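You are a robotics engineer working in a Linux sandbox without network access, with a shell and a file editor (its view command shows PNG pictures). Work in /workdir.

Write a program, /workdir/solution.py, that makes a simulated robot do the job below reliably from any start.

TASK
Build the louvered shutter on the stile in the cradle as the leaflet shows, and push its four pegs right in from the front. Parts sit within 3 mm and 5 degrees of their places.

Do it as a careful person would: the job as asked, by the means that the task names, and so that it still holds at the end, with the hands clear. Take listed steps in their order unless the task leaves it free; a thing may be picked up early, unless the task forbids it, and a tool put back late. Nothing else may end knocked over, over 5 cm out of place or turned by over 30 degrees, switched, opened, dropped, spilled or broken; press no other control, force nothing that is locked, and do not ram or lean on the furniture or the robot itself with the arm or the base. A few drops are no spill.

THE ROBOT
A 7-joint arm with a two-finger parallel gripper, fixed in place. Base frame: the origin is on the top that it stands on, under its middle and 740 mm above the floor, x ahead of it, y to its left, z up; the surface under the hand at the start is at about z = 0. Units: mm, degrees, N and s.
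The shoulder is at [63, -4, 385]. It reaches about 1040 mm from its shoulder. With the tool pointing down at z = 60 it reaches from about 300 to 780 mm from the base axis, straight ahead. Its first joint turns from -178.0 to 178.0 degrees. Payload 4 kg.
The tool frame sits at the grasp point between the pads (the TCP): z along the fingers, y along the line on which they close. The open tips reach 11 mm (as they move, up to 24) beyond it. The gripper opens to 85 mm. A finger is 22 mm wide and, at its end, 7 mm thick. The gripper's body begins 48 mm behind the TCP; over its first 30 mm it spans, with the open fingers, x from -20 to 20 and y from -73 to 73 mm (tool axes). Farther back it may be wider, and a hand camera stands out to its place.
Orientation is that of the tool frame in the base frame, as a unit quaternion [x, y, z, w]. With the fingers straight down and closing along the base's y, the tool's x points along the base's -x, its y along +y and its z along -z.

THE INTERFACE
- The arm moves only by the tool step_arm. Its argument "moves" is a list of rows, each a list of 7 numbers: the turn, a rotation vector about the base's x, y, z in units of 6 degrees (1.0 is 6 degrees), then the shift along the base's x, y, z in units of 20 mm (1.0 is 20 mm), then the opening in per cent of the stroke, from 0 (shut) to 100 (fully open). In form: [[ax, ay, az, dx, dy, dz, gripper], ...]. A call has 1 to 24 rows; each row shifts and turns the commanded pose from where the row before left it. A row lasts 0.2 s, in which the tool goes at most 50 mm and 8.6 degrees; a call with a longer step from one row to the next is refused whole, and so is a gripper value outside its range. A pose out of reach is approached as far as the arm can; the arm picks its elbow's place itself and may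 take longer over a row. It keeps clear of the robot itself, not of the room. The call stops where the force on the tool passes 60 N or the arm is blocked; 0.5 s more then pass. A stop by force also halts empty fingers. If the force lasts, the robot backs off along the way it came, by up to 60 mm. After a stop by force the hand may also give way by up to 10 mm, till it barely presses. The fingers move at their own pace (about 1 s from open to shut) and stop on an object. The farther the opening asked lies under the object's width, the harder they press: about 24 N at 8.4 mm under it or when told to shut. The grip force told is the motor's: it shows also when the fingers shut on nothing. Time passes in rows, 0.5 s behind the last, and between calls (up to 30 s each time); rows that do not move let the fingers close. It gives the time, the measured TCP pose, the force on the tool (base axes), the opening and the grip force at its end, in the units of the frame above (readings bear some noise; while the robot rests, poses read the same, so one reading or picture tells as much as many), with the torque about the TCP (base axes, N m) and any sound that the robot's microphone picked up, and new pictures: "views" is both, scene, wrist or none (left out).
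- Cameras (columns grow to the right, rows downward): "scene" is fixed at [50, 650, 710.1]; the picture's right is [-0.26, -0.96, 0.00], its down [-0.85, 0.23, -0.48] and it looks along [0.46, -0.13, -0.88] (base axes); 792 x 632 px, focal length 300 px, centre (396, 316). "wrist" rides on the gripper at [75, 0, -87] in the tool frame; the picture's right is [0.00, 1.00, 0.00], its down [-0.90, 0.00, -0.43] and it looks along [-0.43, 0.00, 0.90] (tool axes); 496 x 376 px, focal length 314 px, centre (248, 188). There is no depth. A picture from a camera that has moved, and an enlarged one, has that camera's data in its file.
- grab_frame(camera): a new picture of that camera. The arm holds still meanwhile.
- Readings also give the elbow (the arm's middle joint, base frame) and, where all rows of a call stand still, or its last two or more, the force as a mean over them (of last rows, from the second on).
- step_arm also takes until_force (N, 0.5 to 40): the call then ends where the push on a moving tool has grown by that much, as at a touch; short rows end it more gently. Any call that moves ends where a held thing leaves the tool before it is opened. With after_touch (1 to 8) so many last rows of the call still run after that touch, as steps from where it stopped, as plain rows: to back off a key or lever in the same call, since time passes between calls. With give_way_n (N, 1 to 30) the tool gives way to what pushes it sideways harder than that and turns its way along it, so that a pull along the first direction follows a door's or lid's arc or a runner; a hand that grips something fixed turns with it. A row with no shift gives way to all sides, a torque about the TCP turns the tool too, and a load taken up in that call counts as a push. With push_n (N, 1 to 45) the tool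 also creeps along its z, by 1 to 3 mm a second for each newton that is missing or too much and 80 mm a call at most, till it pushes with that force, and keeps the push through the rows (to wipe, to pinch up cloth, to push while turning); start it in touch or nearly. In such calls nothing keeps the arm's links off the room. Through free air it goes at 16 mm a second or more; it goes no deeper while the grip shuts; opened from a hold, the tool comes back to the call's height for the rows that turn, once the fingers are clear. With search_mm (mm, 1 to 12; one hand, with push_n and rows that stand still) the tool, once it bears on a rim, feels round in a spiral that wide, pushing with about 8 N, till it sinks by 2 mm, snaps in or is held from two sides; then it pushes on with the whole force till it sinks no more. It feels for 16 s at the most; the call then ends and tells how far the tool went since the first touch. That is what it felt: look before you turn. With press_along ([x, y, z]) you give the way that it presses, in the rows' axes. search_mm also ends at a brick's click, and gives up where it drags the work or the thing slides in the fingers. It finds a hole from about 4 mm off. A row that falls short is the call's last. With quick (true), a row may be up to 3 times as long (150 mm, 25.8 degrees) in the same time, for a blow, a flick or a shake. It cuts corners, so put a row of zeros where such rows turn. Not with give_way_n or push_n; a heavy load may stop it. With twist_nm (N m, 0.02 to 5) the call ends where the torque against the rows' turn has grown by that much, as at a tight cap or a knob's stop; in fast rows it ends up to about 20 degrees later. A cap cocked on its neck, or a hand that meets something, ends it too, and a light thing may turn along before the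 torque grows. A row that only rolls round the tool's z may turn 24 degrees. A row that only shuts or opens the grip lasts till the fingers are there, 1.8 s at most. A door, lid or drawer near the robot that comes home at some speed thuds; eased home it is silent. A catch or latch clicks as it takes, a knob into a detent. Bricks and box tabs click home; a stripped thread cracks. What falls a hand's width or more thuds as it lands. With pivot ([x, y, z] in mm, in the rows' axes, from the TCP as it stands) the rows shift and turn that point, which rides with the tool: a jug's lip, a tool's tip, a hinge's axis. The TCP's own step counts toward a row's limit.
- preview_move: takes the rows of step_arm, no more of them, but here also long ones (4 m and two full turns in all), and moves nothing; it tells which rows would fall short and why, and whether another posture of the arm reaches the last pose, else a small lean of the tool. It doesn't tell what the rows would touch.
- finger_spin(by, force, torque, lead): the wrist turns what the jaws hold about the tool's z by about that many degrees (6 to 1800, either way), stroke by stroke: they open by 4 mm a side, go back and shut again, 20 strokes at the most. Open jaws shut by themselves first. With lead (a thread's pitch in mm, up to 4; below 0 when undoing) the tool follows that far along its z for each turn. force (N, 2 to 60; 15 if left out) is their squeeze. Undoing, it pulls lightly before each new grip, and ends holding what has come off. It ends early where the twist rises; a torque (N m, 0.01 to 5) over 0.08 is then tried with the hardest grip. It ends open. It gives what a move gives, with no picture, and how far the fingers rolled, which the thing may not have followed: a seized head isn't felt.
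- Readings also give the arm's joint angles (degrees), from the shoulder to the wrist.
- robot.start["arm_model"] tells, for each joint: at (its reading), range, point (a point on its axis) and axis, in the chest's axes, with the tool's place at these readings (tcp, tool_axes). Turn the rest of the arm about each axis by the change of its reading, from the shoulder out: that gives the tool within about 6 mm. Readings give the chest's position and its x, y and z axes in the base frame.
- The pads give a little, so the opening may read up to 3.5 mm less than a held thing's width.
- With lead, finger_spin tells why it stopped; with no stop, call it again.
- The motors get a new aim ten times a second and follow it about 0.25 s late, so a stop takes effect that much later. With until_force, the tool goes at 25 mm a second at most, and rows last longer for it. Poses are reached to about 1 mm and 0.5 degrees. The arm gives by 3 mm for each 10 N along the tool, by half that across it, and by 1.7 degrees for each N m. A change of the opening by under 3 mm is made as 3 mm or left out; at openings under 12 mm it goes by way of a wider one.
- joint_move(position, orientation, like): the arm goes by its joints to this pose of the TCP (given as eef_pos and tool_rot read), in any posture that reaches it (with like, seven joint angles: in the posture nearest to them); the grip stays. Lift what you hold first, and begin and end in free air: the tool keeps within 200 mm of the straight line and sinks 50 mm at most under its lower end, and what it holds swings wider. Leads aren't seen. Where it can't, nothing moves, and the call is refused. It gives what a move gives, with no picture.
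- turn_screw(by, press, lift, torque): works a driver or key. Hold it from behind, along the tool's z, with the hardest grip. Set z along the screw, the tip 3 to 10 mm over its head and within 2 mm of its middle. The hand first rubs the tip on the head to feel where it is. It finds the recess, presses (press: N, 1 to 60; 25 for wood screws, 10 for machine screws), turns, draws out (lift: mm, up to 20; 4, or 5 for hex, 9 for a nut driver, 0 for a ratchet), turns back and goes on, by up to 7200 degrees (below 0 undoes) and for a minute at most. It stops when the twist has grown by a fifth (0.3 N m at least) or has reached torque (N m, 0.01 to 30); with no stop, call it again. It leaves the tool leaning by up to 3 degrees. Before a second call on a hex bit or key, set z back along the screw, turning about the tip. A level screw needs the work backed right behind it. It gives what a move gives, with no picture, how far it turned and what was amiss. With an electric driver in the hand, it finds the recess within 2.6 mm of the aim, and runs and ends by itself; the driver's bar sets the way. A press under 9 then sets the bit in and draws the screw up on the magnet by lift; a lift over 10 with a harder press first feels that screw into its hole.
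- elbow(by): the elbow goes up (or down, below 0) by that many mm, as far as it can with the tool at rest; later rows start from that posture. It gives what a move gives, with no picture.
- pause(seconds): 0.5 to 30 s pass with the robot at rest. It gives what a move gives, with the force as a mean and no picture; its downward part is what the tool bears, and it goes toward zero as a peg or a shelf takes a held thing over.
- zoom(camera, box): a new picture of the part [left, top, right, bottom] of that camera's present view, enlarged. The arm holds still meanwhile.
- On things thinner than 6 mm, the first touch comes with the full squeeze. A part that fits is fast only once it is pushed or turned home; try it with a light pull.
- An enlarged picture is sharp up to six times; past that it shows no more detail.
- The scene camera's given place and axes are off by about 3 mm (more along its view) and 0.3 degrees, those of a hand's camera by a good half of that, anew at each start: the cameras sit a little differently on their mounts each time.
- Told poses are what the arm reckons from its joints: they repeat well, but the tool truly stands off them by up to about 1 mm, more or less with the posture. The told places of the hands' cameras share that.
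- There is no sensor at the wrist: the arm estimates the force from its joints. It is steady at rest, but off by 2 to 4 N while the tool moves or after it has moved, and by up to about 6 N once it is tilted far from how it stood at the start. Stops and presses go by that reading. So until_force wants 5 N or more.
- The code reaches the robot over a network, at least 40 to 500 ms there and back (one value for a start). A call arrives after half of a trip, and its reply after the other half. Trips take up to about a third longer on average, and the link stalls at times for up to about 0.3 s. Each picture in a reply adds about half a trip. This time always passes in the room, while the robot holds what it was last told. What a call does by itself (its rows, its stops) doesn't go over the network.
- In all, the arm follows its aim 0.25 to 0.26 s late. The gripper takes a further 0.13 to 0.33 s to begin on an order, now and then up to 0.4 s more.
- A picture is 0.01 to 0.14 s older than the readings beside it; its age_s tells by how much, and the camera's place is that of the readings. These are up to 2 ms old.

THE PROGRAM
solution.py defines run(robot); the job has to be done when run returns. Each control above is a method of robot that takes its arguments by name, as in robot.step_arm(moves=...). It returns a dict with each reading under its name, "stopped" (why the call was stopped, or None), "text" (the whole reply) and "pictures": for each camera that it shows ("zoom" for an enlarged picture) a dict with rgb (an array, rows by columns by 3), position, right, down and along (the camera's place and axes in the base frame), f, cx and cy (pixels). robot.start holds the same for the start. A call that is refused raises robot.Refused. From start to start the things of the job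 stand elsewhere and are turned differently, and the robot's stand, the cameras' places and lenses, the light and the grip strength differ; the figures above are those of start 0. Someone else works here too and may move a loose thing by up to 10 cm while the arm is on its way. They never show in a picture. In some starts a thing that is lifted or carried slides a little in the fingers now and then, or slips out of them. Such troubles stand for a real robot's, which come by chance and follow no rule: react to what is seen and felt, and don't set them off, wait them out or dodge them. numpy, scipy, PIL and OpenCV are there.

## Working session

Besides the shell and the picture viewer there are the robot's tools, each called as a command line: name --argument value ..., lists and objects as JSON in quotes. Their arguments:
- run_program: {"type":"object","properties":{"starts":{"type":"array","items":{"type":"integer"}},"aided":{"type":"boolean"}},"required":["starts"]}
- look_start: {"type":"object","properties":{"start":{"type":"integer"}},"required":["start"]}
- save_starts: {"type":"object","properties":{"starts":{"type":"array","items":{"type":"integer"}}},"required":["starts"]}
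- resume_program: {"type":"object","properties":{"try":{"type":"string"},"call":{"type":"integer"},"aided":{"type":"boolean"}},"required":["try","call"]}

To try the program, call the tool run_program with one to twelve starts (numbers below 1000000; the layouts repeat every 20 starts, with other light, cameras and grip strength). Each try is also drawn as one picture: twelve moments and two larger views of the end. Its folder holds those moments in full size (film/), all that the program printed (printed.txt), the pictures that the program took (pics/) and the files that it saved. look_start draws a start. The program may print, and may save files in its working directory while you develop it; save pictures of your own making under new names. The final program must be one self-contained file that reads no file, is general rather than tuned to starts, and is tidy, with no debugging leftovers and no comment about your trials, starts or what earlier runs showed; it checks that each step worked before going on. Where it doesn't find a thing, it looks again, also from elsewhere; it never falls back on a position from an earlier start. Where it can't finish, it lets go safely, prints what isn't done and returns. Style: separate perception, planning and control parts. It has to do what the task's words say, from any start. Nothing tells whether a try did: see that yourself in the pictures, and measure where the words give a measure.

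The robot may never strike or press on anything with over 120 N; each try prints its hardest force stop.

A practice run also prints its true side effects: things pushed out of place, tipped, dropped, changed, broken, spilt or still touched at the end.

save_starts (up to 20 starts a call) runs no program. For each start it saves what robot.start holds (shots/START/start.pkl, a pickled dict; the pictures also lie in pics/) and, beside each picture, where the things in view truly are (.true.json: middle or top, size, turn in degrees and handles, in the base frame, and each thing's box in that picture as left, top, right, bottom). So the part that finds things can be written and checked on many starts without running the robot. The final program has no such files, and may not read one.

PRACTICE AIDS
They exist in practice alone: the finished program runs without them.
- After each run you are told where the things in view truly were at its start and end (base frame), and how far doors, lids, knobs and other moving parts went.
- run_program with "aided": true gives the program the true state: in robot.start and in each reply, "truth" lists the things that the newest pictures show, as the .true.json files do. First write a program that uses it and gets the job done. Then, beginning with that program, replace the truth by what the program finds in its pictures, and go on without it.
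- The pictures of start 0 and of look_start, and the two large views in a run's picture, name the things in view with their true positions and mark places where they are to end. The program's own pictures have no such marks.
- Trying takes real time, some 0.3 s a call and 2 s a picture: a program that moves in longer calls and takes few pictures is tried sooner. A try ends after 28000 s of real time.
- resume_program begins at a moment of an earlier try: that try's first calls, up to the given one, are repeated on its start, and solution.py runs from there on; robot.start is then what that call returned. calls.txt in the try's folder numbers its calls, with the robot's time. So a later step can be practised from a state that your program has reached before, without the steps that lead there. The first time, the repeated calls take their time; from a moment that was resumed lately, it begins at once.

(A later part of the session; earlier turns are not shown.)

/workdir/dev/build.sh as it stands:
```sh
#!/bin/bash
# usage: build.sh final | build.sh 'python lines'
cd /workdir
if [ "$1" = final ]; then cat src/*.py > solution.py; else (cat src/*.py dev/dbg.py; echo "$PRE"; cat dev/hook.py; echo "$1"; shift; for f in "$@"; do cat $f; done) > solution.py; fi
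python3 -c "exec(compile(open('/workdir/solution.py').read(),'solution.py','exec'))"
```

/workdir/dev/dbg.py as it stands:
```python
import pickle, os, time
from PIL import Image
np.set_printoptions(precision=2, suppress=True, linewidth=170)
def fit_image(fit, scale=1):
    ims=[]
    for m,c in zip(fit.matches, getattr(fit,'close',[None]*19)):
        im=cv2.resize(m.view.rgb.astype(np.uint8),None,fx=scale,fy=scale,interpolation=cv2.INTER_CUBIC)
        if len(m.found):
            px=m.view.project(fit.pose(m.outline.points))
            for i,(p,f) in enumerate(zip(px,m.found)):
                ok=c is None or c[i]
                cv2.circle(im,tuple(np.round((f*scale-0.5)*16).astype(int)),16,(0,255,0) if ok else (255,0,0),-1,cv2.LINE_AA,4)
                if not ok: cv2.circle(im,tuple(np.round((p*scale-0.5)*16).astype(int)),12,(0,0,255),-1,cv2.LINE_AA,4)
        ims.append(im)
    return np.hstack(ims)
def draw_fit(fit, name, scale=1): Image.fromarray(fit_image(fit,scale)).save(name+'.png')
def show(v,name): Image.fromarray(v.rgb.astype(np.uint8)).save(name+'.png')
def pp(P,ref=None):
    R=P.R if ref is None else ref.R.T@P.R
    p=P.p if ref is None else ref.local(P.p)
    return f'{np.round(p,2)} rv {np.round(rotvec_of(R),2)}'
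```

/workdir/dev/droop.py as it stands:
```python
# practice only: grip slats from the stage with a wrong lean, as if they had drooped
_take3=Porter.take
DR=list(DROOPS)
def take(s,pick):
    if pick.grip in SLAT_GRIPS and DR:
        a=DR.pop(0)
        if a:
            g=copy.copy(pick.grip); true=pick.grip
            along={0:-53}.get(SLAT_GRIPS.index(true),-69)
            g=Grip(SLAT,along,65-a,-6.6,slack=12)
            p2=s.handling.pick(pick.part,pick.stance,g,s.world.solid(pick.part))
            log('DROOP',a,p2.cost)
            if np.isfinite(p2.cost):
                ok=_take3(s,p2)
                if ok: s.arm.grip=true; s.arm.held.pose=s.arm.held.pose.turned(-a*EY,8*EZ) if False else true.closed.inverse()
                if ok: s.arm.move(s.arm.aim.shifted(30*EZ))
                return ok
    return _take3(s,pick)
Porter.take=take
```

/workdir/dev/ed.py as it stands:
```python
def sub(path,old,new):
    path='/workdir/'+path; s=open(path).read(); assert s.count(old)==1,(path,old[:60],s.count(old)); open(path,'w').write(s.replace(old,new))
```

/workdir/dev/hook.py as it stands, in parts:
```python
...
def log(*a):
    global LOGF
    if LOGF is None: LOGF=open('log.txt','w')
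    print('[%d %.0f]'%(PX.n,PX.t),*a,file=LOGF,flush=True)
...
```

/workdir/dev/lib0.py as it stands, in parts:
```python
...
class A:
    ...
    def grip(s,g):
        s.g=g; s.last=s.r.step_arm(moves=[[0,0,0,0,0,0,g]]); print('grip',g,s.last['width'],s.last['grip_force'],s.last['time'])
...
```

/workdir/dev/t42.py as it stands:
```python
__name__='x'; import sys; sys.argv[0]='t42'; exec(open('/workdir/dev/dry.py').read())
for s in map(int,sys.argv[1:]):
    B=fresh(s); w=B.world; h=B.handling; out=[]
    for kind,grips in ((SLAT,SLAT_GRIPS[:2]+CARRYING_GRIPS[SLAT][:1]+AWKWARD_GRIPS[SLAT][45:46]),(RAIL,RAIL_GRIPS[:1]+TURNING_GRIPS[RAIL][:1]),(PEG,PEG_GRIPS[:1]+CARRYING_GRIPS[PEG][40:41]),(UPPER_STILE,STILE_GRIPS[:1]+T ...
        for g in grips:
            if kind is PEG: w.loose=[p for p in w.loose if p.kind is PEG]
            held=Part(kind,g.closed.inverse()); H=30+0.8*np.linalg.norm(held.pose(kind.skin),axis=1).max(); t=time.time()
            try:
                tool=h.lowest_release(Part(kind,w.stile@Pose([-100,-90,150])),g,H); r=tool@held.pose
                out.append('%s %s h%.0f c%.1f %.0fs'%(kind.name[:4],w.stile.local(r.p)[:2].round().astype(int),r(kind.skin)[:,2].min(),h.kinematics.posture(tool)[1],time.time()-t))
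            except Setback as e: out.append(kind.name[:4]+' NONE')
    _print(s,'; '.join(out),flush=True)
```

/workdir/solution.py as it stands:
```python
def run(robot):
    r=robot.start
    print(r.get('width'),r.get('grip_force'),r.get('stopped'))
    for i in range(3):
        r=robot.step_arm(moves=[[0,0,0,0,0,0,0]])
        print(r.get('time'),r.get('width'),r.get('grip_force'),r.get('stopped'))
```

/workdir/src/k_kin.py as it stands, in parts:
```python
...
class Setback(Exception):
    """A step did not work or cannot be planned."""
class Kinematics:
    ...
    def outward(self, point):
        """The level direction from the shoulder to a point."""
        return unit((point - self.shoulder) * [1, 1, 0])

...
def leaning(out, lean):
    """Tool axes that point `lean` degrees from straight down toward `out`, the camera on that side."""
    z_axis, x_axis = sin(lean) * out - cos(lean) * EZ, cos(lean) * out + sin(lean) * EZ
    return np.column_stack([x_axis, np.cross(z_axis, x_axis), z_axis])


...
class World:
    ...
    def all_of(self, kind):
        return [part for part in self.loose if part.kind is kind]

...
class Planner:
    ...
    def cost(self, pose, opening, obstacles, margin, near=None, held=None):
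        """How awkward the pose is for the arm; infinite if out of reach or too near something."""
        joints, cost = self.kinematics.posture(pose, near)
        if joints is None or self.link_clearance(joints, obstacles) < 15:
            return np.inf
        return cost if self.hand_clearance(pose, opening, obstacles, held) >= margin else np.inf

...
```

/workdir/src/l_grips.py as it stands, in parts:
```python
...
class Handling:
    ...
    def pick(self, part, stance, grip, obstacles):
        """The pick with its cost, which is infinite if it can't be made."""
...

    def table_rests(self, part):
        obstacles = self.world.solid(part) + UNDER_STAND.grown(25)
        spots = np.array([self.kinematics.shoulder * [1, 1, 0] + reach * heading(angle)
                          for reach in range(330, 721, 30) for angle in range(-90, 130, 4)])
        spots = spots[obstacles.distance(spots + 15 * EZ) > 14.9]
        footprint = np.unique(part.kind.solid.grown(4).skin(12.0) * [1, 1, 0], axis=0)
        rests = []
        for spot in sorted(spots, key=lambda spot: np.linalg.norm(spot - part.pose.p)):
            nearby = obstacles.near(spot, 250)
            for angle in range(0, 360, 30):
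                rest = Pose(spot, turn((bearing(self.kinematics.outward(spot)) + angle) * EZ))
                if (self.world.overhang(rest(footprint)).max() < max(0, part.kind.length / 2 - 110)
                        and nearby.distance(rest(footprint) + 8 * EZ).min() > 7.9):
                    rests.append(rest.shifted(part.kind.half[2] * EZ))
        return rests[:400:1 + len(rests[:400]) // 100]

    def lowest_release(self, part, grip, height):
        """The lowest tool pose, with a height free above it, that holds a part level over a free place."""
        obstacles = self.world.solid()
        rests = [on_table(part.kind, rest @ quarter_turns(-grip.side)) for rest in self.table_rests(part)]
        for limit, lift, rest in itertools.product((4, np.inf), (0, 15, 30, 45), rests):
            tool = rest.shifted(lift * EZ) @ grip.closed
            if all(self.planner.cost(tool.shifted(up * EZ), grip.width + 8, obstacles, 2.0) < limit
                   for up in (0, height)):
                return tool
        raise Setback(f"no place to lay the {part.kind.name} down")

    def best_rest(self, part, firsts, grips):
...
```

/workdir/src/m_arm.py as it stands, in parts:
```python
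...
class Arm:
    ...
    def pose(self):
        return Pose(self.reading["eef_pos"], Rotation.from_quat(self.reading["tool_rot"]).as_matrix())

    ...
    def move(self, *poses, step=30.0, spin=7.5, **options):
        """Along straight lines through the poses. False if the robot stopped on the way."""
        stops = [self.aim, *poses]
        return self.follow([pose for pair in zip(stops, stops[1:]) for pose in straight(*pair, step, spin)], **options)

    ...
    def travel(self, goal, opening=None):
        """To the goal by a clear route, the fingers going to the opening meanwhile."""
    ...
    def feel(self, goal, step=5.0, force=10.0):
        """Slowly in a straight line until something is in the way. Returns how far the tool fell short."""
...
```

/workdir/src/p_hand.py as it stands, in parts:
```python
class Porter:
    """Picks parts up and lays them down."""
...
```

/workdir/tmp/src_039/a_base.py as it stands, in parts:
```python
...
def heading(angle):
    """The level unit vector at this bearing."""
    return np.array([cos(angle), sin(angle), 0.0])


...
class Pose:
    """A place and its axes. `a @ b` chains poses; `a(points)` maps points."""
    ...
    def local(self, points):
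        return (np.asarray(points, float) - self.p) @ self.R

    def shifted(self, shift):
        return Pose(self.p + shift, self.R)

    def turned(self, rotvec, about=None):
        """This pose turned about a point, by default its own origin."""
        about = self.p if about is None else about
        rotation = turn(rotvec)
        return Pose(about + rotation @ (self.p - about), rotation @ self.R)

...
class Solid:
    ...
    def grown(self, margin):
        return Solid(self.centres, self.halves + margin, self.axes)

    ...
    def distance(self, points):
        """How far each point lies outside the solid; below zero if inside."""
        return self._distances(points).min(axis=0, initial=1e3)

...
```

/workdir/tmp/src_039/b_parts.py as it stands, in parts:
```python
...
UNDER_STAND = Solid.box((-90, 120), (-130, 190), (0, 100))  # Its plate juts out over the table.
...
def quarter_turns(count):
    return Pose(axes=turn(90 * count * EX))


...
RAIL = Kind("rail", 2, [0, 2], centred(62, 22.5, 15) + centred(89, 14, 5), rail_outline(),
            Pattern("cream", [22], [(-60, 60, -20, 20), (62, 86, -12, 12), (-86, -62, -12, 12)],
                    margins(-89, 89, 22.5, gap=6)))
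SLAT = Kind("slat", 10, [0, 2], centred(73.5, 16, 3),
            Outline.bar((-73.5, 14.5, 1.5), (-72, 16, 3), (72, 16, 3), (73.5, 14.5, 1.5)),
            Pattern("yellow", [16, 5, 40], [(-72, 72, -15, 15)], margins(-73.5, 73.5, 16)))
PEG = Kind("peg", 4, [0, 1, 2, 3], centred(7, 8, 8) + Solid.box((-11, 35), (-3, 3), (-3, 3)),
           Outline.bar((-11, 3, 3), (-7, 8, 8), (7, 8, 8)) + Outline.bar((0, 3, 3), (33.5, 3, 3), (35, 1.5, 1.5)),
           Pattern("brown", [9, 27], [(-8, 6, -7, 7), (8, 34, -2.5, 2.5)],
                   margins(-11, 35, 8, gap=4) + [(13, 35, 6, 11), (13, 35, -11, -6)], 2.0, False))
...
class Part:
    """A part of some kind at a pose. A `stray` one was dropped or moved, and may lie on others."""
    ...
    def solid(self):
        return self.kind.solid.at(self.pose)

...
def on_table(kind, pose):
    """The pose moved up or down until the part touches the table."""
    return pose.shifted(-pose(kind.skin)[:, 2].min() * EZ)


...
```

```bash
cd /workdir; python3 - <<'E'
import sys; sys.path.insert(0,'dev')
from ed import sub
sub('src/l_grips.py','''        """The lowest tool pose, with a height free above it, that holds a part level over a free place."""
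        obstacles = self.world.solid()
        rests = [on_table(part.kind, rest @ quarter_turns(-grip.side)) for rest in self.table_rests(part)]
        for limit, lift, rest in itertools.product((4, np.inf), (0, 15, 30, 45), rests):
            tool = rest.shifted(lift * EZ) @ grip.closed
            if all(self.planner.cost(tool.shifted(up * EZ), grip.width + 8, obstacles, 2.0) < limit
                   for up in (0, height)):
                return tool
        raise Setback(f"no place to lay the {part.kind.name} down")
''','''        """A low tool pose, with a height free above it, that holds a part level over a place to leave it.

        That is one of its usual rests or else on top of flat things, but never behind the cradle.
        """
        obstacles, hold = self.world.solid(), quarter_turns(-grip.side) @ grip.closed
        for rests in self.rests(part), self.table_rests(part, 20):
            for lift, rest in itertools.product((0, 15, 30, 45), rests):
                x, y, _ = self.world.stile.local(rest.p)
                tool = rest.shifted((lift + grip.height / 2 - part.kind.half[2]) * EZ) @ hold
                if (y < 0 or abs(x) > 300) and all(
                        self.planner.cost(tool.shifted(up * EZ), grip.width + 8, obstacles, 2.0) < 5 for up in (0, height)):
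                    return tool
        raise Setback(f"no place to lay the {part.kind.name} down")
''')
sub('src/l_grips.py','''    def table_rests(self, part):
        obstacles = self.world.solid(part) + UNDER_STAND.grown(25)
        spots = np.array([self.kinematics.shoulder * [1, 1, 0] + reach * heading(angle)
''','''    def table_rests(self, part, floor=0.0):
        """Poses near the part's own in which it lies clear of all things, on the table or at a level above it."""
        obstacles = self.world.solid(part) + UNDER_STAND.grown(25)
        spots = np.array([self.kinematics.shoulder * [1, 1, 0] + reach * heading(angle) + floor * EZ
''')
s=open('dev/t42.py').read()
s=s.replace("            if kind is PEG: w.loose=[p for p in w.loose if p.kind is PEG]\n","""            if kind is PEG: w.loose=[p for p in w.loose if p.kind is PEG]
            if kind is RAIL and len(w.all_of(RAIL))==2: w.loose.remove(w.all_of(RAIL)[0])
            if kind is SLAT and g is grips[3]: w.loose.remove(w.stage)
""")
open('dev/t42.py','w').write(s)
E
export OMP_NUM_THREADS=1; (python3 dev/t42.py 0 1 2 3 4 5 6 7 8 9 > tmp/a.txt 2>&1 & python3 dev/t42.py 10 11 12 13 14 15 16 17 18 19 > tmp/b.txt 2>&1; wait); cat tmp/a.txt tmp/b.txt | sed 's/ 0s//g; s/  */ /g'; grep -n "STICK\|^CRADLE" -A1 src/b_parts.py
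```

```text
0 slat [-392 52] h36 c1.5; slat [-392 52] h36 c1.5; slat [-392 52] h36 c2.6; slat [393 -66] h15 c0.5 1s; rail [346 -93] h-0 c1.1 1s; rail [ 324 -131] h0 c0.3 1s; peg [-26 -70] h0 c1.4; peg [-45 -82] h0 c1.8; uppe [ -19 -270] h0 c0.2 1s; uppe [ -19 -270] h-0 c0.2 1s
1 slat [-445 14] h36 c1.3; slat [-445 14] h36 c1.3; slat [-445 14] h36 c1.9; slat [-377 -117] h15 c0.1 1s; rail [-397 -105] h-0 c2.4 1s; rail [-377 -117] h-0 c1.2 1s; peg [ -54 -149] h0 c0.6 1s; peg [-132 -147] h-0 c1.8 1s; uppe [-195 -248] h0 c0.7 1s; uppe [-195 -248] h-0 c0.6 1s
2 slat [-429 70] h36 c1.4; slat [-429 70] h36 c1.4; slat [-429 70] h36 c2.4; slat [-405 -41] h15 c0.1 1s; rail [-89 -95] h20 c2.2 1s; rail [370 -26] h0 c0.3 1s; peg [-159 -152] h0 c0.6; peg [-102 -68] h0 c1.4; uppe [-249 -75] h0 c1.6 1s; uppe [-249 -75] h0 c1.5 1s
3 slat [-415 -42] h36 c1.8; slat [-415 -42] h36 c1.7; slat [-415 -42] h36 c1.3; slat [-342 -48] h15 c0.2 1s; rail [-364 -42] h0 c1.1 1s; rail [-364 -42] h-0 c1.2 1s; peg [-121 -152] h0 c0.4 1s; peg [-90 -74] h0 c1.2 1s; uppe [ -45 -251] h0 c0.2 1s; uppe [ -45 -251] h-0 c0.2 1s
4 slat [-408 19] h36 c1.3; slat [-408 19] h36 c1.3; slat [-408 19] h36 c2.4; slat [-371 -88] h15 c0.0 1s; rail [-384 -51] h-0 c2.4 1s; rail [-384 -51] h-0 c1.2 1s; peg [ -63 -150] h0 c1.1 1s; peg [-125 -79] h0 c1.8 1s; uppe [-249 -75] h0 c1.6 1s; uppe [-249 -75] h0 c1.5 1s
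5 slat [-433 45] h36 c1.6; slat [-433 45] h36 c1.7; slat [-433 45] h36 c2.3; slat [305 33] h15 c0.2 1s; rail [334 25] h-0 c1.9 1s; rail [334 25] h-0 c0.3 1s; peg [-153 -151] h0 c1.2 1s; peg [ -53 -148] h0 c1.4 1s; uppe [-131 -269] h0 c0.5 1s; uppe [-131 -269] h-0 c0.4 1s
6 slat [-448 69] h36 c1.3; slat [-448 69] h36 c1.3; slat [-448 69] h36 c2.0; slat [-377 -15] h15 c0.0 1s; rail [-413 -29] h0 c1.3 1s; rail [-413 -29] h0 c1.0 1s; peg [-40 -74] h0 c0.3 1s; peg [-124 -75] h0 c1.5 1s; uppe [ -32 -266] h0 c0.2 1s; uppe [ -32 -266] h-0 c0.2 1s
7 slat [-422 24] h36 c1.4; slat [-422 24] h36 c1.4; slat [-440 -23] h36 c2.2; slat [ -65 -192] h20 c0.2 1s; rail [ -45 -181] h20 c1.3 1s; rail [ 410 -122] h0 c0.2 1s; peg [ -7 -156] h0 c1.8 1s; peg [ -7 -156] h0 c1.7 1s; uppe [ -15 -233] h0 c0.9 1s; uppe [ -15 -233] h-0 c0.8 1s
8 slat [-411 6] h36 c1.1; slat [-411 6] h36 c1.1; slat [-411 6] h36 c1.6; slat [-382 -82] h15 c2.0 1s; rail [-377 -17] h-0 c1.4 1s; rail [-382 -82] h-0 c0.7 1s; peg [ -71 -154] h0 c0.4 1s; peg [-100 -69] h0 c1.5 1s; uppe [-224 -149] h0 c0.7 1s; uppe [-224 -149] h-0 c0.6 1s
9 slat [-438 26] h36 c1.2; slat [-438 26] h36 c1.2; slat [-438 26] h36 c1.8; slat [-417 -71] h15 c0.1 1s; rail [398 -38] h-0 c1.7 1s; rail [360 29] h-0 c0.4 1s; peg [ -62 -151] h0 c0.2 1s; peg [-125 -80] h0 c1.8 1s; uppe [ -9 -259] h0 c0.2 1s; uppe [ -9 -259] h-0 c0.2 1s
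10 slat [-460 87] h36 c1.7; slat [-460 87] h36 c1.7; slat [-460 87] h36 c2.7; slat [331 -10] h15 c1.2 1s; rail [397 -88] h-0 c1.7 1s; rail [369 -76] h0 c0.3 1s; peg [-39 -79] h0 c0.6; peg [-96 -81] h0 c1.8; uppe [-248 -155] h0 c1.3 1s; uppe [ -51 -159] h-0 c0.6 1s
11 slat [-454 38] h36 c1.3; slat [-454 38] h36 c1.4; slat [-454 38] h36 c2.2; slat [-361 -58] h15 c0.1 1s; rail [-383 -50] h-0 c1.4 1s; rail [-361 -58] h-0 c1.2 1s; peg [-158 -152] h0 c0.6; peg [-101 -68] h0 c1.4 1s; uppe [-248 -74] h0 c1.6 1s; uppe [-248 -74] h0 c1.5 1s
12 slat [-465 1] h36 c1.3; slat [-465 1] h36 c1.3; slat [-465 1] h36 c2.0; slat [315 8] h15 c0.6 1s; rail [-419 -69] h-0 c1.4 1s; rail [-419 -69] h0 c1.2 1s; peg [-16 -79] h0 c0.2; peg [-103 -76] h0 c0.8; uppe [ -77 -239] h0 c0.2 1s; uppe [ -77 -239] h-0 c0.2 1s
13 slat [-459 51] h30 c0.9; slat [-459 51] h30 c0.9; slat [-459 51] h30 c2.6; slat [-384 -50] h15 c0.1 1s; rail [-384 -50] h-0 c1.4 1s; rail [-384 -50] h-0 c1.2 1s; peg [-159 -152] h0 c0.2 1s; peg [-102 -68] h0 c1.4 1s; uppe [-249 -74] h0 c1.6 1s; uppe [-249 -74] h0 c1.5 1s
14 slat [-410 -50] h36 c1.6; slat [-410 -50] h36 c1.8; slat [-410 -50] h36 c1.9; slat [-385 -86] h15 c0.1 1s; rail [-396 -114] h-0 c1.3 1s; rail [-385 -86] h0 c1.2 1s; peg [ -76 -152] h0 c1.2 1s; peg [-81 -86] h0 c1.5 1s; uppe [ -21 -259] h0 c0.2 1s; uppe [ -21 -259] h-0 c0.2 1s
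15 slat [-464 35] h36 c1.7; slat [-464 35] h36 c1.8; slat [-464 35] h36 c2.6; slat [303 76] h15 c1.9 1s; rail [ 342 -113] h-0 c1.9 1s; rail [ 342 -113] h-0 c0.4 1s; peg [-138 -150] h0 c0.9 1s; peg [-117 -141] h0 c1.8 1s; uppe [ -81 -156] h0 c1.2 1s; uppe [ -81 -156] h-0 c1.1 1s
16 slat [-400 9] h36 c1.3; slat [-400 9] h36 c1.2; slat [-400 9] h36 c2.4; slat [-361 -60] h15 c0.0 1s; rail [-88 -97] h20 c2.2 1s; rail [324 -56] h-0 c0.3 1s; peg [-41 -69] h0 c1.3 1s; peg [-124 -80] h0 c1.8 1s; uppe [-247 -76] h0 c1.6 1s; uppe [-247 -76] h0 c1.5 1s
17 slat [-367 87] h36 c1.4; slat [-367 87] h36 c1.4; slat [-367 87] h36 c2.6; slat [ -66 -154] h20 c0.2 1s; rail [ 349 -138] h-0 c0.9 1s; rail [ 349 -138] h-0 c0.3 1s; peg [ -66 -154] h-0 c0.3 1s; peg [-38 -81] h0 c1.8 1s; uppe [-108 -254] h0 c0.2 1s; uppe [-108 -254] h-0 c0.2 1s
18 slat [-401 -63] h36 c2.1; slat [-401 -63] h36 c2.2; slat [-401 -63] h36 c1.0; slat [-314 -44] h15 c0.2 1s; rail [-378 -17] h-0 c1.4 1s; rail [-382 -82] h-0 c0.7 1s; peg [ -71 -154] h0 c0.4 1s; peg [-100 -69] h0 c1.5 1s; uppe [-225 -149] h0 c0.7 1s; uppe [-225 -149] h-0 c0.6 1s
19 slat [-428 31] h36 c1.4; slat [-428 31] h36 c1.4; slat [-428 31] h36 c2.6; slat [-378 -66] h15 c0.1 1s; rail [-398 -54] h0 c1.4 1s; rail [-378 -66] h-0 c1.2 1s; peg [-117 -154] h0 c0.9 1s; peg [-89 -81] h0 c1.8 1s; uppe [-160 -254] h0 c0.2 1s; uppe [-160 -254] h-0 c0.2 1s
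155:CRADLE = sum([Solid.box((-215, 215), (-40, 40), (-36, -18)), Solid.box((-211, 211), (-16, 16), (-18, -6))]
156-             + [Solid.box((x - 25, x + 25), (-33, 33), (-18, 8)) for x in (-100, 100)]
```

```bash
cd /workdir; dev/build.sh "DROOPS=[0,30,0,45,0,18,0,0]; UNTIL='slat 5'" dev/droop.py
```

```text
(no output)
```

run_program --starts '[63,7,2,10]'

```text
start 63: the program ran to its end; ended at 506 s after 289 calls; force stops 0; side effects: none; picture: runs/046_start63/film.png
truly, at the start (base frame, mm): upper shutter stile middle [178.0, -327.0, 18.0], turned 125.0 degrees; tenoned shutter rail middle [766.0, 123.0, 15.0], turned 53.0 degrees; tenoned shutter rail middle [856.0, 204.0, 15.0], turned 37.0 degrees; louver slat middle [323.0, -341.0, 15.0], turned 40.0 degrees; louver slat middle [331.0, -231.0, 12.0], turned 39.0 degrees; louver slat middle [435.0, -255.0, 15.0], turned 44.0 degrees; louver slat middle [466.0, -182.0, 15.0], turned 46.0 degrees; louver slat middle [508.0, -154.0, 15.0], turned 44.0 degrees; louver slat middle [536.0, -110.0, 15.0], turned 45.0 degrees; louver slat middle [593.0, -77.0, 15.0], turned 37.0 degrees; louver slat middle [637.0, -24.0, 15.0], turned 49.0 degrees; louver slat middle [690.0, 7.0, 15.0], turned 48.0 degrees; louver slat middle [706.0, 68.0, 15.0], turned 43.0 degrees; square walnut peg middle [635.0, 197.0, 8.0], turned 51.0 degrees; square walnut peg middle [580.0, 289.0, 8.0], turned 87.0 degrees; square walnut peg middle [649.0, 326.0, 8.0], turned 45.0 degrees
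truly, at the end (base frame, mm): upper shutter stile middle [178.0, -327.0, 18.0], turned 125.0 degrees; tenoned shutter rail middle [320.0, -125.0, 116.0], turned 45.0 degrees; tenoned shutter rail middle [563.0, 118.0, 116.0], turned 45.0 degrees; louver slat middle [347.0, -96.0, 116.0], turned -100.0 degrees; louver slat middle [391.0, -54.0, 116.0], turned -100.0 degrees; louver slat middle [366.0, -75.0, 116.0], turned -100.0 degrees; louver slat middle [410.0, -34.0, 116.0], turned -100.0 degrees; louver slat middle [508.0, -154.0, 15.0], turned 44.0 degrees; louver slat middle [536.0, -110.0, 15.0], turned 45.0 degrees; louver slat middle [593.0, -77.0, 15.0], turned 37.0 degrees; louver slat middle [637.0, -24.0, 15.0], turned 49.0 degrees; louver slat middle [690.0, 7.0, 15.0], turned 48.0 degrees; louver slat middle [706.0, 68.0, 15.0], turned 43.0 degrees; square walnut peg middle [580.0, 289.0, 8.0], turned 87.0 degrees; square walnut peg middle [649.0, 326.0, 8.0], turned 45.0 degrees; lower shutter stile middle [442.0, -3.0, 36.0], turned 45.0 degrees
slat 2: the slat has shifted in the fingers
slat 3: the slat has shifted in the fingers
slat 4: the slat has shifted in the fingers
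calls 289 time 505.9

start 7: the program ran to its end; ended at 488 s after 223 calls; force stops 0; side effects: none; picture: runs/046_start7/film.png
truly, at the start (base frame, mm): upper shutter stile middle [141.0, -212.0, 18.0], turned 159.0 degrees; tenoned shutter rail middle [272.0, 545.0, 15.0], turned 84.0 degrees; tenoned shutter rail middle [301.0, 649.0, 15.0], turned 85.0 degrees; louver slat middle [308.0, -90.0, 15.0], turned 93.0 degrees; louver slat middle [335.0, -30.0, 15.0], turned 84.0 degrees; louver slat middle [318.0, 30.0, 15.0], turned 90.0 degrees; louver slat middle [311.0, 100.0, 15.0], turned 90.0 degrees; louver slat middle [327.0, 153.0, 15.0], turned 88.0 degrees; louver slat middle [335.0, 219.0, 15.0], turned 90.0 degrees; louver slat middle [316.0, 269.0, 15.0], turned 91.0 degrees; louver slat middle [304.0, 322.0, 15.0], turned 86.0 degrees; louver slat middle [307.0, 387.0, 15.0], turned 94.0 degrees; louver slat middle [320.0, 462.0, 15.0], turned 83.0 degrees; square walnut peg middle [153.0, 473.0, 8.0], turned 103.0 degrees; square walnut peg middle [141.0, 539.0, 8.0], turned 87.0 degrees; square walnut peg middle [144.0, 607.0, 8.0], turned -40.0 degrees
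truly, at the end (base frame, mm): upper shutter stile middle [141.0, -212.0, 18.0], turned 159.0 degrees; tenoned shutter rail middle [165.0, 39.0, 116.0], turned -90.0 degrees; tenoned shutter rail middle [165.0, 383.0, 116.0], turned 90.0 degrees; louver slat middle [167.0, 168.0, 116.0], turned 125.0 degrees; louver slat middle [165.0, 109.0, 116.0], turned 125.0 degrees; louver slat middle [165.0, 138.0, 116.0], turned 125.0 degrees; louver slat middle [311.0, 100.0, 15.0], turned 90.0 degrees; louver slat middle [164.0, 79.0, 116.0], turned -55.0 degrees; louver slat middle [335.0, 219.0, 15.0], turned 90.0 degrees; louver slat middle [316.0, 269.0, 15.0], turned 91.0 degrees; louver slat middle [304.0, 322.0, 15.0], turned 86.0 degrees; louver slat middle [307.0, 387.0, 15.0], turned 94.0 degrees; louver slat middle [320.0, 462.0, 15.0], turned 83.0 degrees; lower shutter stile middle [165.0, 210.0, 36.0], turned 90.0 degrees; leaflet middle [-8.0, 543.0, 133.0], turned 92.0 degrees
slat 4: the slat has shifted in the fingers
calls 223 time 487.5

start 2: the program ran to its end; ended at 774 s after 350 calls; force stops 0; side effects: none; picture: runs/046_start2/film.png
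truly, at the start (base frame, mm): upper shutter stile middle [245.0, -168.0, 18.0], turned -174.0 degrees; tenoned shutter rail middle [474.0, 578.0, 15.0], turned 86.0 degrees; tenoned shutter rail middle [436.0, 670.0, 15.0], turned 91.0 degrees; louver slat middle [400.0, -74.0, 12.0], turned 100.0 degrees; louver slat middle [470.0, -7.0, 15.0], turned 89.0 degrees; louver slat middle [489.0, 86.0, 15.0], turned 91.0 degrees; louver slat middle [470.0, 144.0, 15.0], turned 89.0 degrees; louver slat middle [478.0, 201.0, 15.0], turned 90.0 degrees; louver slat middle [478.0, 262.0, 15.0], turned 96.0 degrees; louver slat middle [483.0, 328.0, 15.0], turned 89.0 degrees; louver slat middle [475.0, 384.0, 15.0], turned 87.0 degrees; louver slat middle [484.0, 446.0, 15.0], turned 88.0 degrees; louver slat middle [475.0, 514.0, 15.0], turned 88.0 degrees; square walnut peg middle [270.0, 517.0, 8.0], turned 134.0 degrees; square walnut peg middle [357.0, 519.0, 8.0], turned 71.0 degrees; square walnut peg middle [234.0, 576.0, 8.0], turned 66.0 degrees
truly, at the end (base frame, mm): upper shutter stile middle [245.0, -169.0, 18.0], turned -174.0 degrees; tenoned shutter rail middle [315.0, 432.0, 116.0], turned 90.0 degrees; tenoned shutter rail middle [315.0, 88.0, 116.0], turned 90.0 degrees; louver slat middle [315.0, 159.0, 116.0], turned -55.0 degrees; louver slat middle [312.0, 127.0, 116.0], turned -55.0 degrees; louver slat middle [489.0, 86.0, 15.0], turned 91.0 degrees; louver slat middle [470.0, 144.0, 15.0], turned 89.0 degrees; louver slat middle [318.0, 218.0, 116.0], turned -55.0 degrees; louver slat middle [313.0, 186.0, 116.0], turned -55.0 degrees; louver slat middle [483.0, 328.0, 15.0], turned 89.0 degrees; louver slat middle [475.0, 384.0, 15.0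], turned 87.0 degrees; louver slat middle [484.0, 446.0, 15.0], turned 88.0 degrees; louver slat middle [475.0, 514.0, 15.0], turned 88.0 degrees; square walnut peg middle [270.0, 517.0, 8.0], turned 134.0 degrees; square walnut peg middle [357.0, 519.0, 8.0], turned 71.0 degrees; square walnut peg middle [234.0, 576.0, 8.0], turned 66.0 degrees
slat 2: the slat has shifted in the fingers
slat 2: the slat slipped out of the fingers
slat 2: the slat has shifted in the fingers
slat 3: the slat slipped out of the fingers
slat 3: the slat has shifted in the fingers
calls 350 time 773.6

start 10: the program ran to its end; ended at 520 s after 272 calls; force stops 0; side effects: none; picture: runs/046_start10/film.png
truly, at the start (base frame, mm): upper shutter stile middle [178.0, -199.0, 18.0], turned -169.0 degrees; tenoned shutter rail middle [417.0, 575.0, 15.0], turned 97.0 degrees; tenoned shutter rail middle [385.0, 710.0, 15.0], turned 86.0 degrees; louver slat middle [351.0, -72.0, 12.0], turned 113.0 degrees; louver slat middle [402.0, 29.0, 15.0], turned 87.0 degrees; louver slat middle [418.0, 80.0, 15.0], turned 90.0 degrees; louver slat middle [421.0, 134.0, 15.0], turned 95.0 degrees; louver slat middle [438.0, 210.0, 15.0], turned 91.0 degrees; louver slat middle [434.0, 265.0, 15.0], turned 93.0 degrees; louver slat middle [430.0, 324.0, 15.0], turned 93.0 degrees; louver slat middle [418.0, 380.0, 15.0], turned 90.0 degrees; louver slat middle [412.0, 441.0, 15.0], turned 91.0 degrees; louver slat middle [423.0, 493.0, 15.0], turned 89.0 degrees; square walnut peg middle [166.0, 493.0, 8.0], turned -68.0 degrees; square walnut peg middle [226.0, 586.0, 8.0], turned 59.0 degrees; square walnut peg middle [165.0, 632.0, 8.0], turned 97.0 degrees
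truly, at the end (base frame, mm): upper shutter stile middle [178.0, -199.0, 18.0], turned -169.0 degrees; tenoned shutter rail middle [265.0, 88.0, 116.0], turned 90.0 degrees; tenoned shutter rail middle [265.0, 432.0, 116.0], turned 90.0 degrees; louver slat middle [265.0, 129.0, 116.0], turned -55.0 degrees; louver slat middle [262.0, 156.0, 116.0], turned -55.0 degrees; louver slat middle [262.0, 185.0, 116.0], turned -55.0 degrees; louver slat middle [262.0, 214.0, 116.0], turned -55.0 degrees; louver slat middle [438.0, 210.0, 15.0], turned 91.0 degrees; louver slat middle [434.0, 265.0, 15.0], turned 93.0 degrees; louver slat middle [430.0, 324.0, 15.0], turned 93.0 degrees; louver slat middle [418.0, 380.0, 15.0], turned 90.0 degrees; louver slat middle [412.0, 441.0, 15.0], turned 91.0 degrees; louver slat middle [423.0, 493.0, 15.0], turned 89.0 degrees; square walnut peg middle [166.0, 493.0, 8.0], turned -68.0 degrees; square walnut peg middle [165.0, 632.0, 8.0], turned 97.0 degrees; lower shutter stile middle [265.0, 260.0, 36.0], turned 90.0 degrees
slat 2: the slat has shifted in the fingers
slat 3: the slat has shifted in the fingers
slat 4: the slat has shifted in the fingers
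calls 272 time 519.4
```

```bash
cd /workdir; for s in 63 2; do awk '/===== slat 2/{p=1} p' runs/046_start$s/log.txt | grep -v " jm \|REFUSED\|opening\|fit lying\|built lower" | cut -c1-150 | head -62; echo; done; grep -h "DROOP" runs/046_start7/log.txt
```

```text
[109 211] ===== slat 2
[113 219] feel 0.3 err [-0.7  0.3 -0.1] F [ 0.5 -0.9  1.8] T [0.16, -0.11, 0.07]
[119 228] fit held slat [-1.41  0.95 -0.07] rv [-0.03  0.62  0.18] sup 0.96 end 0.93 n 52
[119 228] fit built upper stile [ 0.72 -0.38 -0.35] rv [0.   0.   0.03] sup 1.00 end 1.00 n 40
[121 230] feel -0.5 err [-0.1  0.  -0.2] F [-0.2 -1.6  2.6] T [0.23, -0.13, 0.03]
[123 232] DROOP 30 0.6534420456837103
[128 248] feel -0.8 err [ 0.2 -0.7 -0.9] F [ 0.2 -1.1  0.5] T [0.03, 0.03, 0.23]
[137 262] fit held slat [-3.52  0.38 26.  ] rv [  0.03 -29.89   0.09] sup 0.90 end 0.74 n 62
[137 262] PRINT slat 2: the slat has shifted in the fingers
[139 264] fit held slat [ 0.57 -0.56  0.55] rv [ 0.03 -0.09 -0.03] sup 1.00 end 1.00 n 67
[143 274] fit held slat [-0.68  0.87  0.54] rv [-0.    0.14 -0.07] sup 1.00 end 1.00 n 67
[143 274] fit built upper stile [ 0.73 -0.51 -0.37] rv [ 0.    0.   -0.04] sup 0.95 end 0.92 n 99
[145 277] feel 0.4 err [ 0.1 -0.   0.1] F [-0.7 -0.3  0.8] T [0.22, -0.22, 0.08]
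[152 285] feel -1.2 err [ 0.2 -0.5 -1. ] F [-0.2 -1.3 -0.4] T [0.08, -0.13, 0.37]
[160 299] fit held slat [ 1.96  0.3  -0.42] rv [0.06 0.21 0.2 ] sup 0.98 end 1.00 n 91
[162 300] fit held slat [-0.55 -0.21 -0.1 ] rv [-0.2  -0.25 -0.03] sup 1.00 end 1.00 n 70
[165 304] feel 0.5 err [ 0.1 -0.2 -0.1] F [-2.2 -1.2  1.4] T [-0.1, -0.34, -0.03]
[168 307] ===== slat 3
[173 316] feel -0.9 err [-0.1 -0.7 -1.1] F [0.1 0.4 1.1] T [0.1, 0.07, 0.15]
[179 327] fit held slat [ 0.27  0.83 -2.  ] rv [-0.19  1.52  0.03] sup 1.00 end 1.00 n 41
[179 327] fit built upper stile [ 0.42 -0.41 -0.14] rv [0.   0.   0.05] sup 1.00 end 1.00 n 61
[181 330] feel -0.4 err [0.3 0.2 0. ] F [0.  0.6 1.5] T [-0.14, -0.13, 0.06]
[183 332] DROOP 45 0.6057602515712264
[188 347] feel -0.6 err [ 0.3  0.5 -0.4] F [0.5 0.6 1.3] T [-0.08, 0.03, 0.34]
[197 361] fit held slat [-12.63   0.07  40.09] rv [  0.13 -44.93  -0.17] sup 0.93 end 0.95 n 53
[197 361] PRINT slat 3: the slat has shifted in the fingers
[199 362] fit held slat [-0.41 -0.58 -0.13] rv [ 0.22 -0.38  0.04] sup 0.95 end 1.00 n 54
[204 373] fit held slat [-0.05  1.68  0.28] rv [ 0.02 -0.19  0.07] sup 1.00 end 1.00 n 58
[204 373] fit built upper stile [ 0.93 -0.61 -0.61] rv [ 0.    0.   -0.02] sup 0.99 end 1.00 n 98
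[206 376] feel -0.1 err [ 0.1  0.2 -0.1] F [0.5 0.3 3.4] T [-0.01, -0.01, 0.29]
[213 386] feel -0.1 err [-0.2 -0.1 -0.5] F [-1.1 -2.1 -0.4] T [0.15, -0.25, 0.34]
[221 400] fit held slat [-0.06 -0.55 -0.6 ] rv [-0.24 -0.69 -0.72] sup 0.89 end 0.78 n 81
[223 401] fit held slat [ 1.28 -0.17 -0.19] rv [ 0.14  0.83 -0.08] sup 1.00 end 1.00 n 71
[226 405] feel 0.2 err [ 0.1 -0.5 -0. ] F [-1.2 -1.9  2.1] T [-0.07, -0.06, 0.0]
[229 408] ===== slat 4
[234 417] feel 0.2 err [ 0.2  0.3 -0.2] F [ 0.3 -0.6  0.8] T [0.02, -0.11, 0.05]
[241 426] fit held slat [ 2.03 -0.68  0.91] rv [ 0.28 -0.24  0.22] sup 1.00 end 1.00 n 52
[241 426] fit built upper stile [ 0.95 -0.15  0.57] rv [0.   0.   0.01] sup 0.98 end 1.00 n 86
[243 429] feel 0.9 err [ 0.4 -0.2  0.3] F [0.7 0.4 1.8] T [-0.04, 0.17, 0.11]
[245 431] DROOP 18 0.6893456040730184
[250 448] feel -0.7 err [-0.  -0.1 -0.5] F [-1.1 -1.   0. ] T [0.14, -0.22, 0.27]
[259 462] fit held slat [ 0.05 -0.9  15.87] rv [  0.08 -17.29  -0.9 ] sup 0.94 end 0.97 n 88
[259 462] PRINT slat 4: the slat has shifted in the fingers
[261 463] fit held slat [ 0.28 -0.34  0.34] rv [-0.1   0.08 -0.06] sup 0.94 end 0.97 n 89
[265 474] fit held slat [-0.82  1.05  0.88] rv [-0.02  0.04  0.2 ] sup 0.99 end 1.00 n 93
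[265 474] fit built upper stile [ 0.69 -0.18 -0.26] rv [ 0.    0.   -0.02] sup 0.98 end 0.97 n 101
[267 476] feel -0.1 err [-0.1  0.4  0.1] F [-0.7 -1.6  2.8] T [0.19, -0.26, 0.34]
[273 484] feel -0.5 err [-0.1  0.1 -0.8] F [-0.5 -0.5 -0.4] T [-0.02, -0.14, 0.27]
[281 498] fit held slat [-0.61 -0.56 -0.06] rv [-0.16  0.39 -0.53] sup 1.00 end 1.00 n 91
[283 499] fit held slat [-1.14  0.01  0.29] rv [-0.01 -0.41  0.05] sup 1.00 end 1.00 n 70
[286 503] feel 0.6 err [-0.6  0.5  0.6] F [-0.7 -1.8  5.5] T [0.15, 0.18, -0.04]
[289 506] PRINT calls 289 time 505.9

[105 227] ===== slat 2
[105 227] DROOP 30 1.3584885654201622
[109 241] feel -0.1 err [ 0.5  0.5 -0.6] F [-0.2  1.9 -0.6] T [-0.11, -0.24, 0.4]
[117 258] fit held slat [-2.73  0.13 30.3 ] rv [  0.05 -29.9    0.4 ] sup 0.97 end 1.00 n 67
[117 258] PRINT slat 2: the slat has shifted in the fingers
[119 260] fit held slat [ 0.27 -0.25 -0.39] rv [0.13 0.   0.21] sup 0.96 end 1.00 n 65
[124 273] fit held slat [-1.77  0.19 -1.7 ] rv [ 0.01  0.05 -0.32] sup 1.00 end 1.00 n 68
[124 273] fit built upper stile [ 0.36  0.52 -0.59] rv [ 0.    0.   -0.03] sup 0.99 end 1.00 n 102
[126 276] feel -1.0 err [ 0.3 -0.2 -0.3] F [ 0.1 -2.   0.7] T [0.13, -0.2, -0.02]
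[133 287] feel 0.1 err [-0.8 -0.4 -0.3] F [ 2.6 -1.1  0.9] T [0.08, 0.3, 0.29]
[137 297] STOP the held thing left the tool; the commanded pose is now the measured one F [1.4, 0.2, 0.0]
[137 297] SOUND heard: thud
[138 299] PRINT slat 2: the slat slipped out of the fingers
[157 346] stray slat [ 344. -187.   31.] 3 ('[ 343.94 -184.66   34.25] rv [ 19.45  19.33 -77.33]', array([ 0.19, -0.89, -0.43]), array([ 0.04, -0.43, 
[164 371] stray slat [479. 201.  15.] 3 ('[478.67 200.77  14.94] rv [   0.      0.   -179.85]', array([-1., -0., -0.]), array([-0., -0.,  1.]))
[170 395] stray slat [479. 261.  15.] 3 ('[478.96 261.48  14.94] rv [ 0.   -0.    5.96]', array([0.99, 0.1 , 0.  ]), array([-0., -0.,  1.]))
[170 395] survey [('slat', [344.0, -185.0, 34.0]), ('slat', [479.0, 201.0, 15.0]), ('slat', [479.0, 261.0, 15.0])] missing []
[175 413] feel -0.3 err [-0.4 -0.2 -0.5] F [ 0.4 -1.4  0. ] T [0.1, -0.07, 0.27]
[182 423] fit held slat [ 0.02 -0.5  -0.03] rv [-0.05 -0.14 -0.06] sup 1.00 end 1.00 n 60
[182 423] fit built upper stile [ 0.4   0.7  -0.22] rv [ 0.    0.   -0.06] sup 0.98 end 1.00 n 60
[184 426] feel 0.5 err [-0.1 -0.2  0. ] F [-0.2 -1.   0.3] T [0.08, -0.12, 0.15]
[186 429] DROOP 45 0.6071298060783721
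[191 446] feel 0.1 err [ 0.   0.  -0.5] F [ 0.5 -2.2 -0.8] T [0.33, -0.07, 0.18]
[200 463] fit held slat [-12.27   0.21  40.79] rv [ -0.24 -45.04   0.32] sup 0.85 end 0.63 n 50
[200 463] PRINT slat 2: the slat has shifted in the fingers
[202 465] fit held slat [ 1.58 -0.17 -0.02] rv [-0.    0.25 -0.03] sup 0.98 end 1.00 n 58
[207 477] fit held slat [-1.56 -0.26 -0.38] rv [0.   0.11 0.06] sup 1.00 end 1.00 n 59
[207 477] fit built upper stile [ 0.56  0.86 -1.66] rv [ 0.    0.   -0.04] sup 0.98 end 1.00 n 96
[209 481] feel 0.9 err [-0.1 -0.2  0.9] F [ 0.9 -2.5  0.9] T [0.55, 0.23, 0.34]
[216 493] feel -0.6 err [-0.   0.2 -0.3] F [ 2.3 -2.   0.5] T [0.11, 0.05, 0.17]
[223 509] fit held slat [-1.76  0.5   1.69] rv [-0.19  0.33  0.76] sup 1.00 end 1.00 n 91
[225 511] fit held slat [-0.14 -0.58 -0.8 ] rv [ 0.15 -0.45 -0.02] sup 0.99 end 0.95 n 67
[228 516] feel 0.7 err [ 0.2 -0.1  0.7] F [-0.2  3.1  1.7] T [-0.39, -0.04, 0.37]
[231 519] ===== slat 3
[235 528] feel 0.1 err [-0.1 -0.6  0.1] F [-0.2 -0.4 -0.7] T [-0.02, -0.04, 0.02]
[238 532] STOP stopped in row 1: the held thing left the tool; the commanded pose is now the measured one F [-0.7, -0.5, -0.6]
[239 534] PRINT slat 3: the slat slipped out of the fingers
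[257 579] stray slat [485. 262.  15.] 3 ('[485.17 261.94  14.94] rv [ 0.  -0.   6.6]', array([0.99, 0.11, 0.  ]), array([-0., -0.,  1.]))
[257 579] survey [('slat', [479.0, 201.0, 15.0]), ('slat', [485.0, 262.0, 15.0])] missing []
[261 595] feel -0.0 err [-0.2 -0.4  0.1] F [ 0.2 -0.8 -0.6] T [0.06, 0.0, 0.08]
[268 607] fit held slat [-0.54 -1.16  0.63] rv [-0.08 -0.32 -0.15] sup 1.00 end 1.00 n 49
[268 607] fit built upper stile [-0.    0.63 -0.37] rv [0.   0.   0.07] sup 1.00 end 1.00 n 31
[270 610] feel 0.0 err [0.3 0.2 0.1] F [-0.2 -0.6  1.7] T [0.2, -0.07, 0.17]
[272 613] DROOP 18 0.9114864780457099
[277 630] feel -0.6 err [-0.6  0.5 -0.6] F [ 3.  -1.6 -1.2] T [0.08, 0.15, 0.27]
[285 649] fit held slat [-0.12 -0.52 12.7 ] rv [  0.09 -13.78  -0.01] sup 0.94 end 0.92 n 87
[285 649] PRINT slat 3: the slat has shifted in the fingers
[287 650] fit held slat [ 0.29 -0.04  0.62] rv [ 0.02  0.26 -0.05] sup 0.99 end 1.00 n 92
[292 663] fit held slat [ 3.41 -0.03 -3.09] rv [-0.06  1.46  0.05] sup 1.00 end 1.00 n 95
[292 663] fit built upper stile [ 0.42  0.37 -0.68] rv [ 0.    0.   -0.05] sup 1.00 end 1.00 n 91
[294 667] feel 0.0 err [-0.3 -0.5 -0.3] F [ 2.  -3.6  1.6] T [0.48, 0.22, 0.15]
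[300 676] feel -0.7 err [-0.5 -0.3 -0.5] F [ 1.9 -2.   0.5] T [0.02, 0.04, 0.34]
[307 692] fit held slat [-1.5   0.06  0.64] rv [-0.11  0.5   0.43] sup 0.95 end 1.00 n 86
[309 694] fit held slat [-0.51  0.05  0.39] rv [-0.08 -0.45  0.07] sup 1.00 end 1.00 n 68
[312 699] feel 0.2 err [-0.1 -0.2 -0.1] F [-0.5  0.9 -0.9] T [-0.2, -0.17, 0.12]
[315 702] ===== slat 4
[319 711] feel 0.3 err [ 0.3 -0.2 -0.1] F [-0.4 -0.2 -0.1] T [-0.01, -0.09, 0.13]
[326 723] fit held slat [ 0.43 -1.17  0.64] rv [0.07 0.05 0.  ] sup 0.98 end 1.00 n 46
[326 723] fit built upper stile [ 0.    0.86 -0.26] rv [ 0.  0. -0.] sup 1.00 end 1.00 n 30
[328 727] feel 0.2 err [ 0.  -0.1  0. ] F [-0.6 -1.   0.2] T [0.32, -0.12, 0.07]
[335 746] feel -0.2 err [-0.1  0.2 -0.5] F [ 2.  -3.1  0.3] T [0.17, 0.01, 0.16]
[342 763] fit held slat [-1.63  0.17  1.14] rv [-0.1   0.23  0.31] sup 0.99 end 1.00 n 90

[103 229] DROOP 30 inf
[175 382] DROOP 45 0.6520526058494364
```

```bash
cd /workdir; cat > dev/droop.py <<'E'
# practice only: pivot a held slat against the table, as if it had drooped
_take3=Porter.take
DR=list(DROOPS)
def take(s,pick):
    ok=_take3(s,pick)
    if ok and pick.grip in SLAT_GRIPS and DR:
        a=DR.pop(0); arm=s.arm
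        if a:
            w=s.world; pl=s.handling.planner; ob=w.solid()
            for rest in s.handling.table_rests(Part(PEG,arm.pose)):
                x,y,_=w.stile.local(rest.p)
                if y>-60 or ob.distance(rest.p[None]*[1,1,0]+25*EZ)[0]<24.9: continue
                out=pl.kinematics.outward(rest.p); tool=Pose(rest.p,leaning(out,5))
                pts=tool(arm.held.pose(SLAT.skin)); tip=pts[pts[:,2]<pts[:,2].min()+0.5].mean(axis=0); tool=tool.shifted(rest.p*[1,1,0]-tip)
                if np.isfinite(pl.cost(tool,32,ob,10)): break
            arm.travel(tool.shifted(45*EZ)); arm.feel(tool.shifted(-4*EZ),step=3,force=8)
            t=arm.aim; tip=rest.p*[1,1,0]; ax=np.cross(EZ,out)
            arm.move(*[Pose(t.turned(b*ax,tip).p-1.0*EZ,t.R) for b in np.linspace(0,a,8)[1:]],step=6)
            arm.move(arm.aim.shifted(80*EZ)); log('DROOP',a)
    return ok
Porter.take=take
E
dev/build.sh "DROOPS=[0,30,0,45,0,18,0,0]; UNTIL='slat 5'" dev/droop.py
```

```text
(no output)
```

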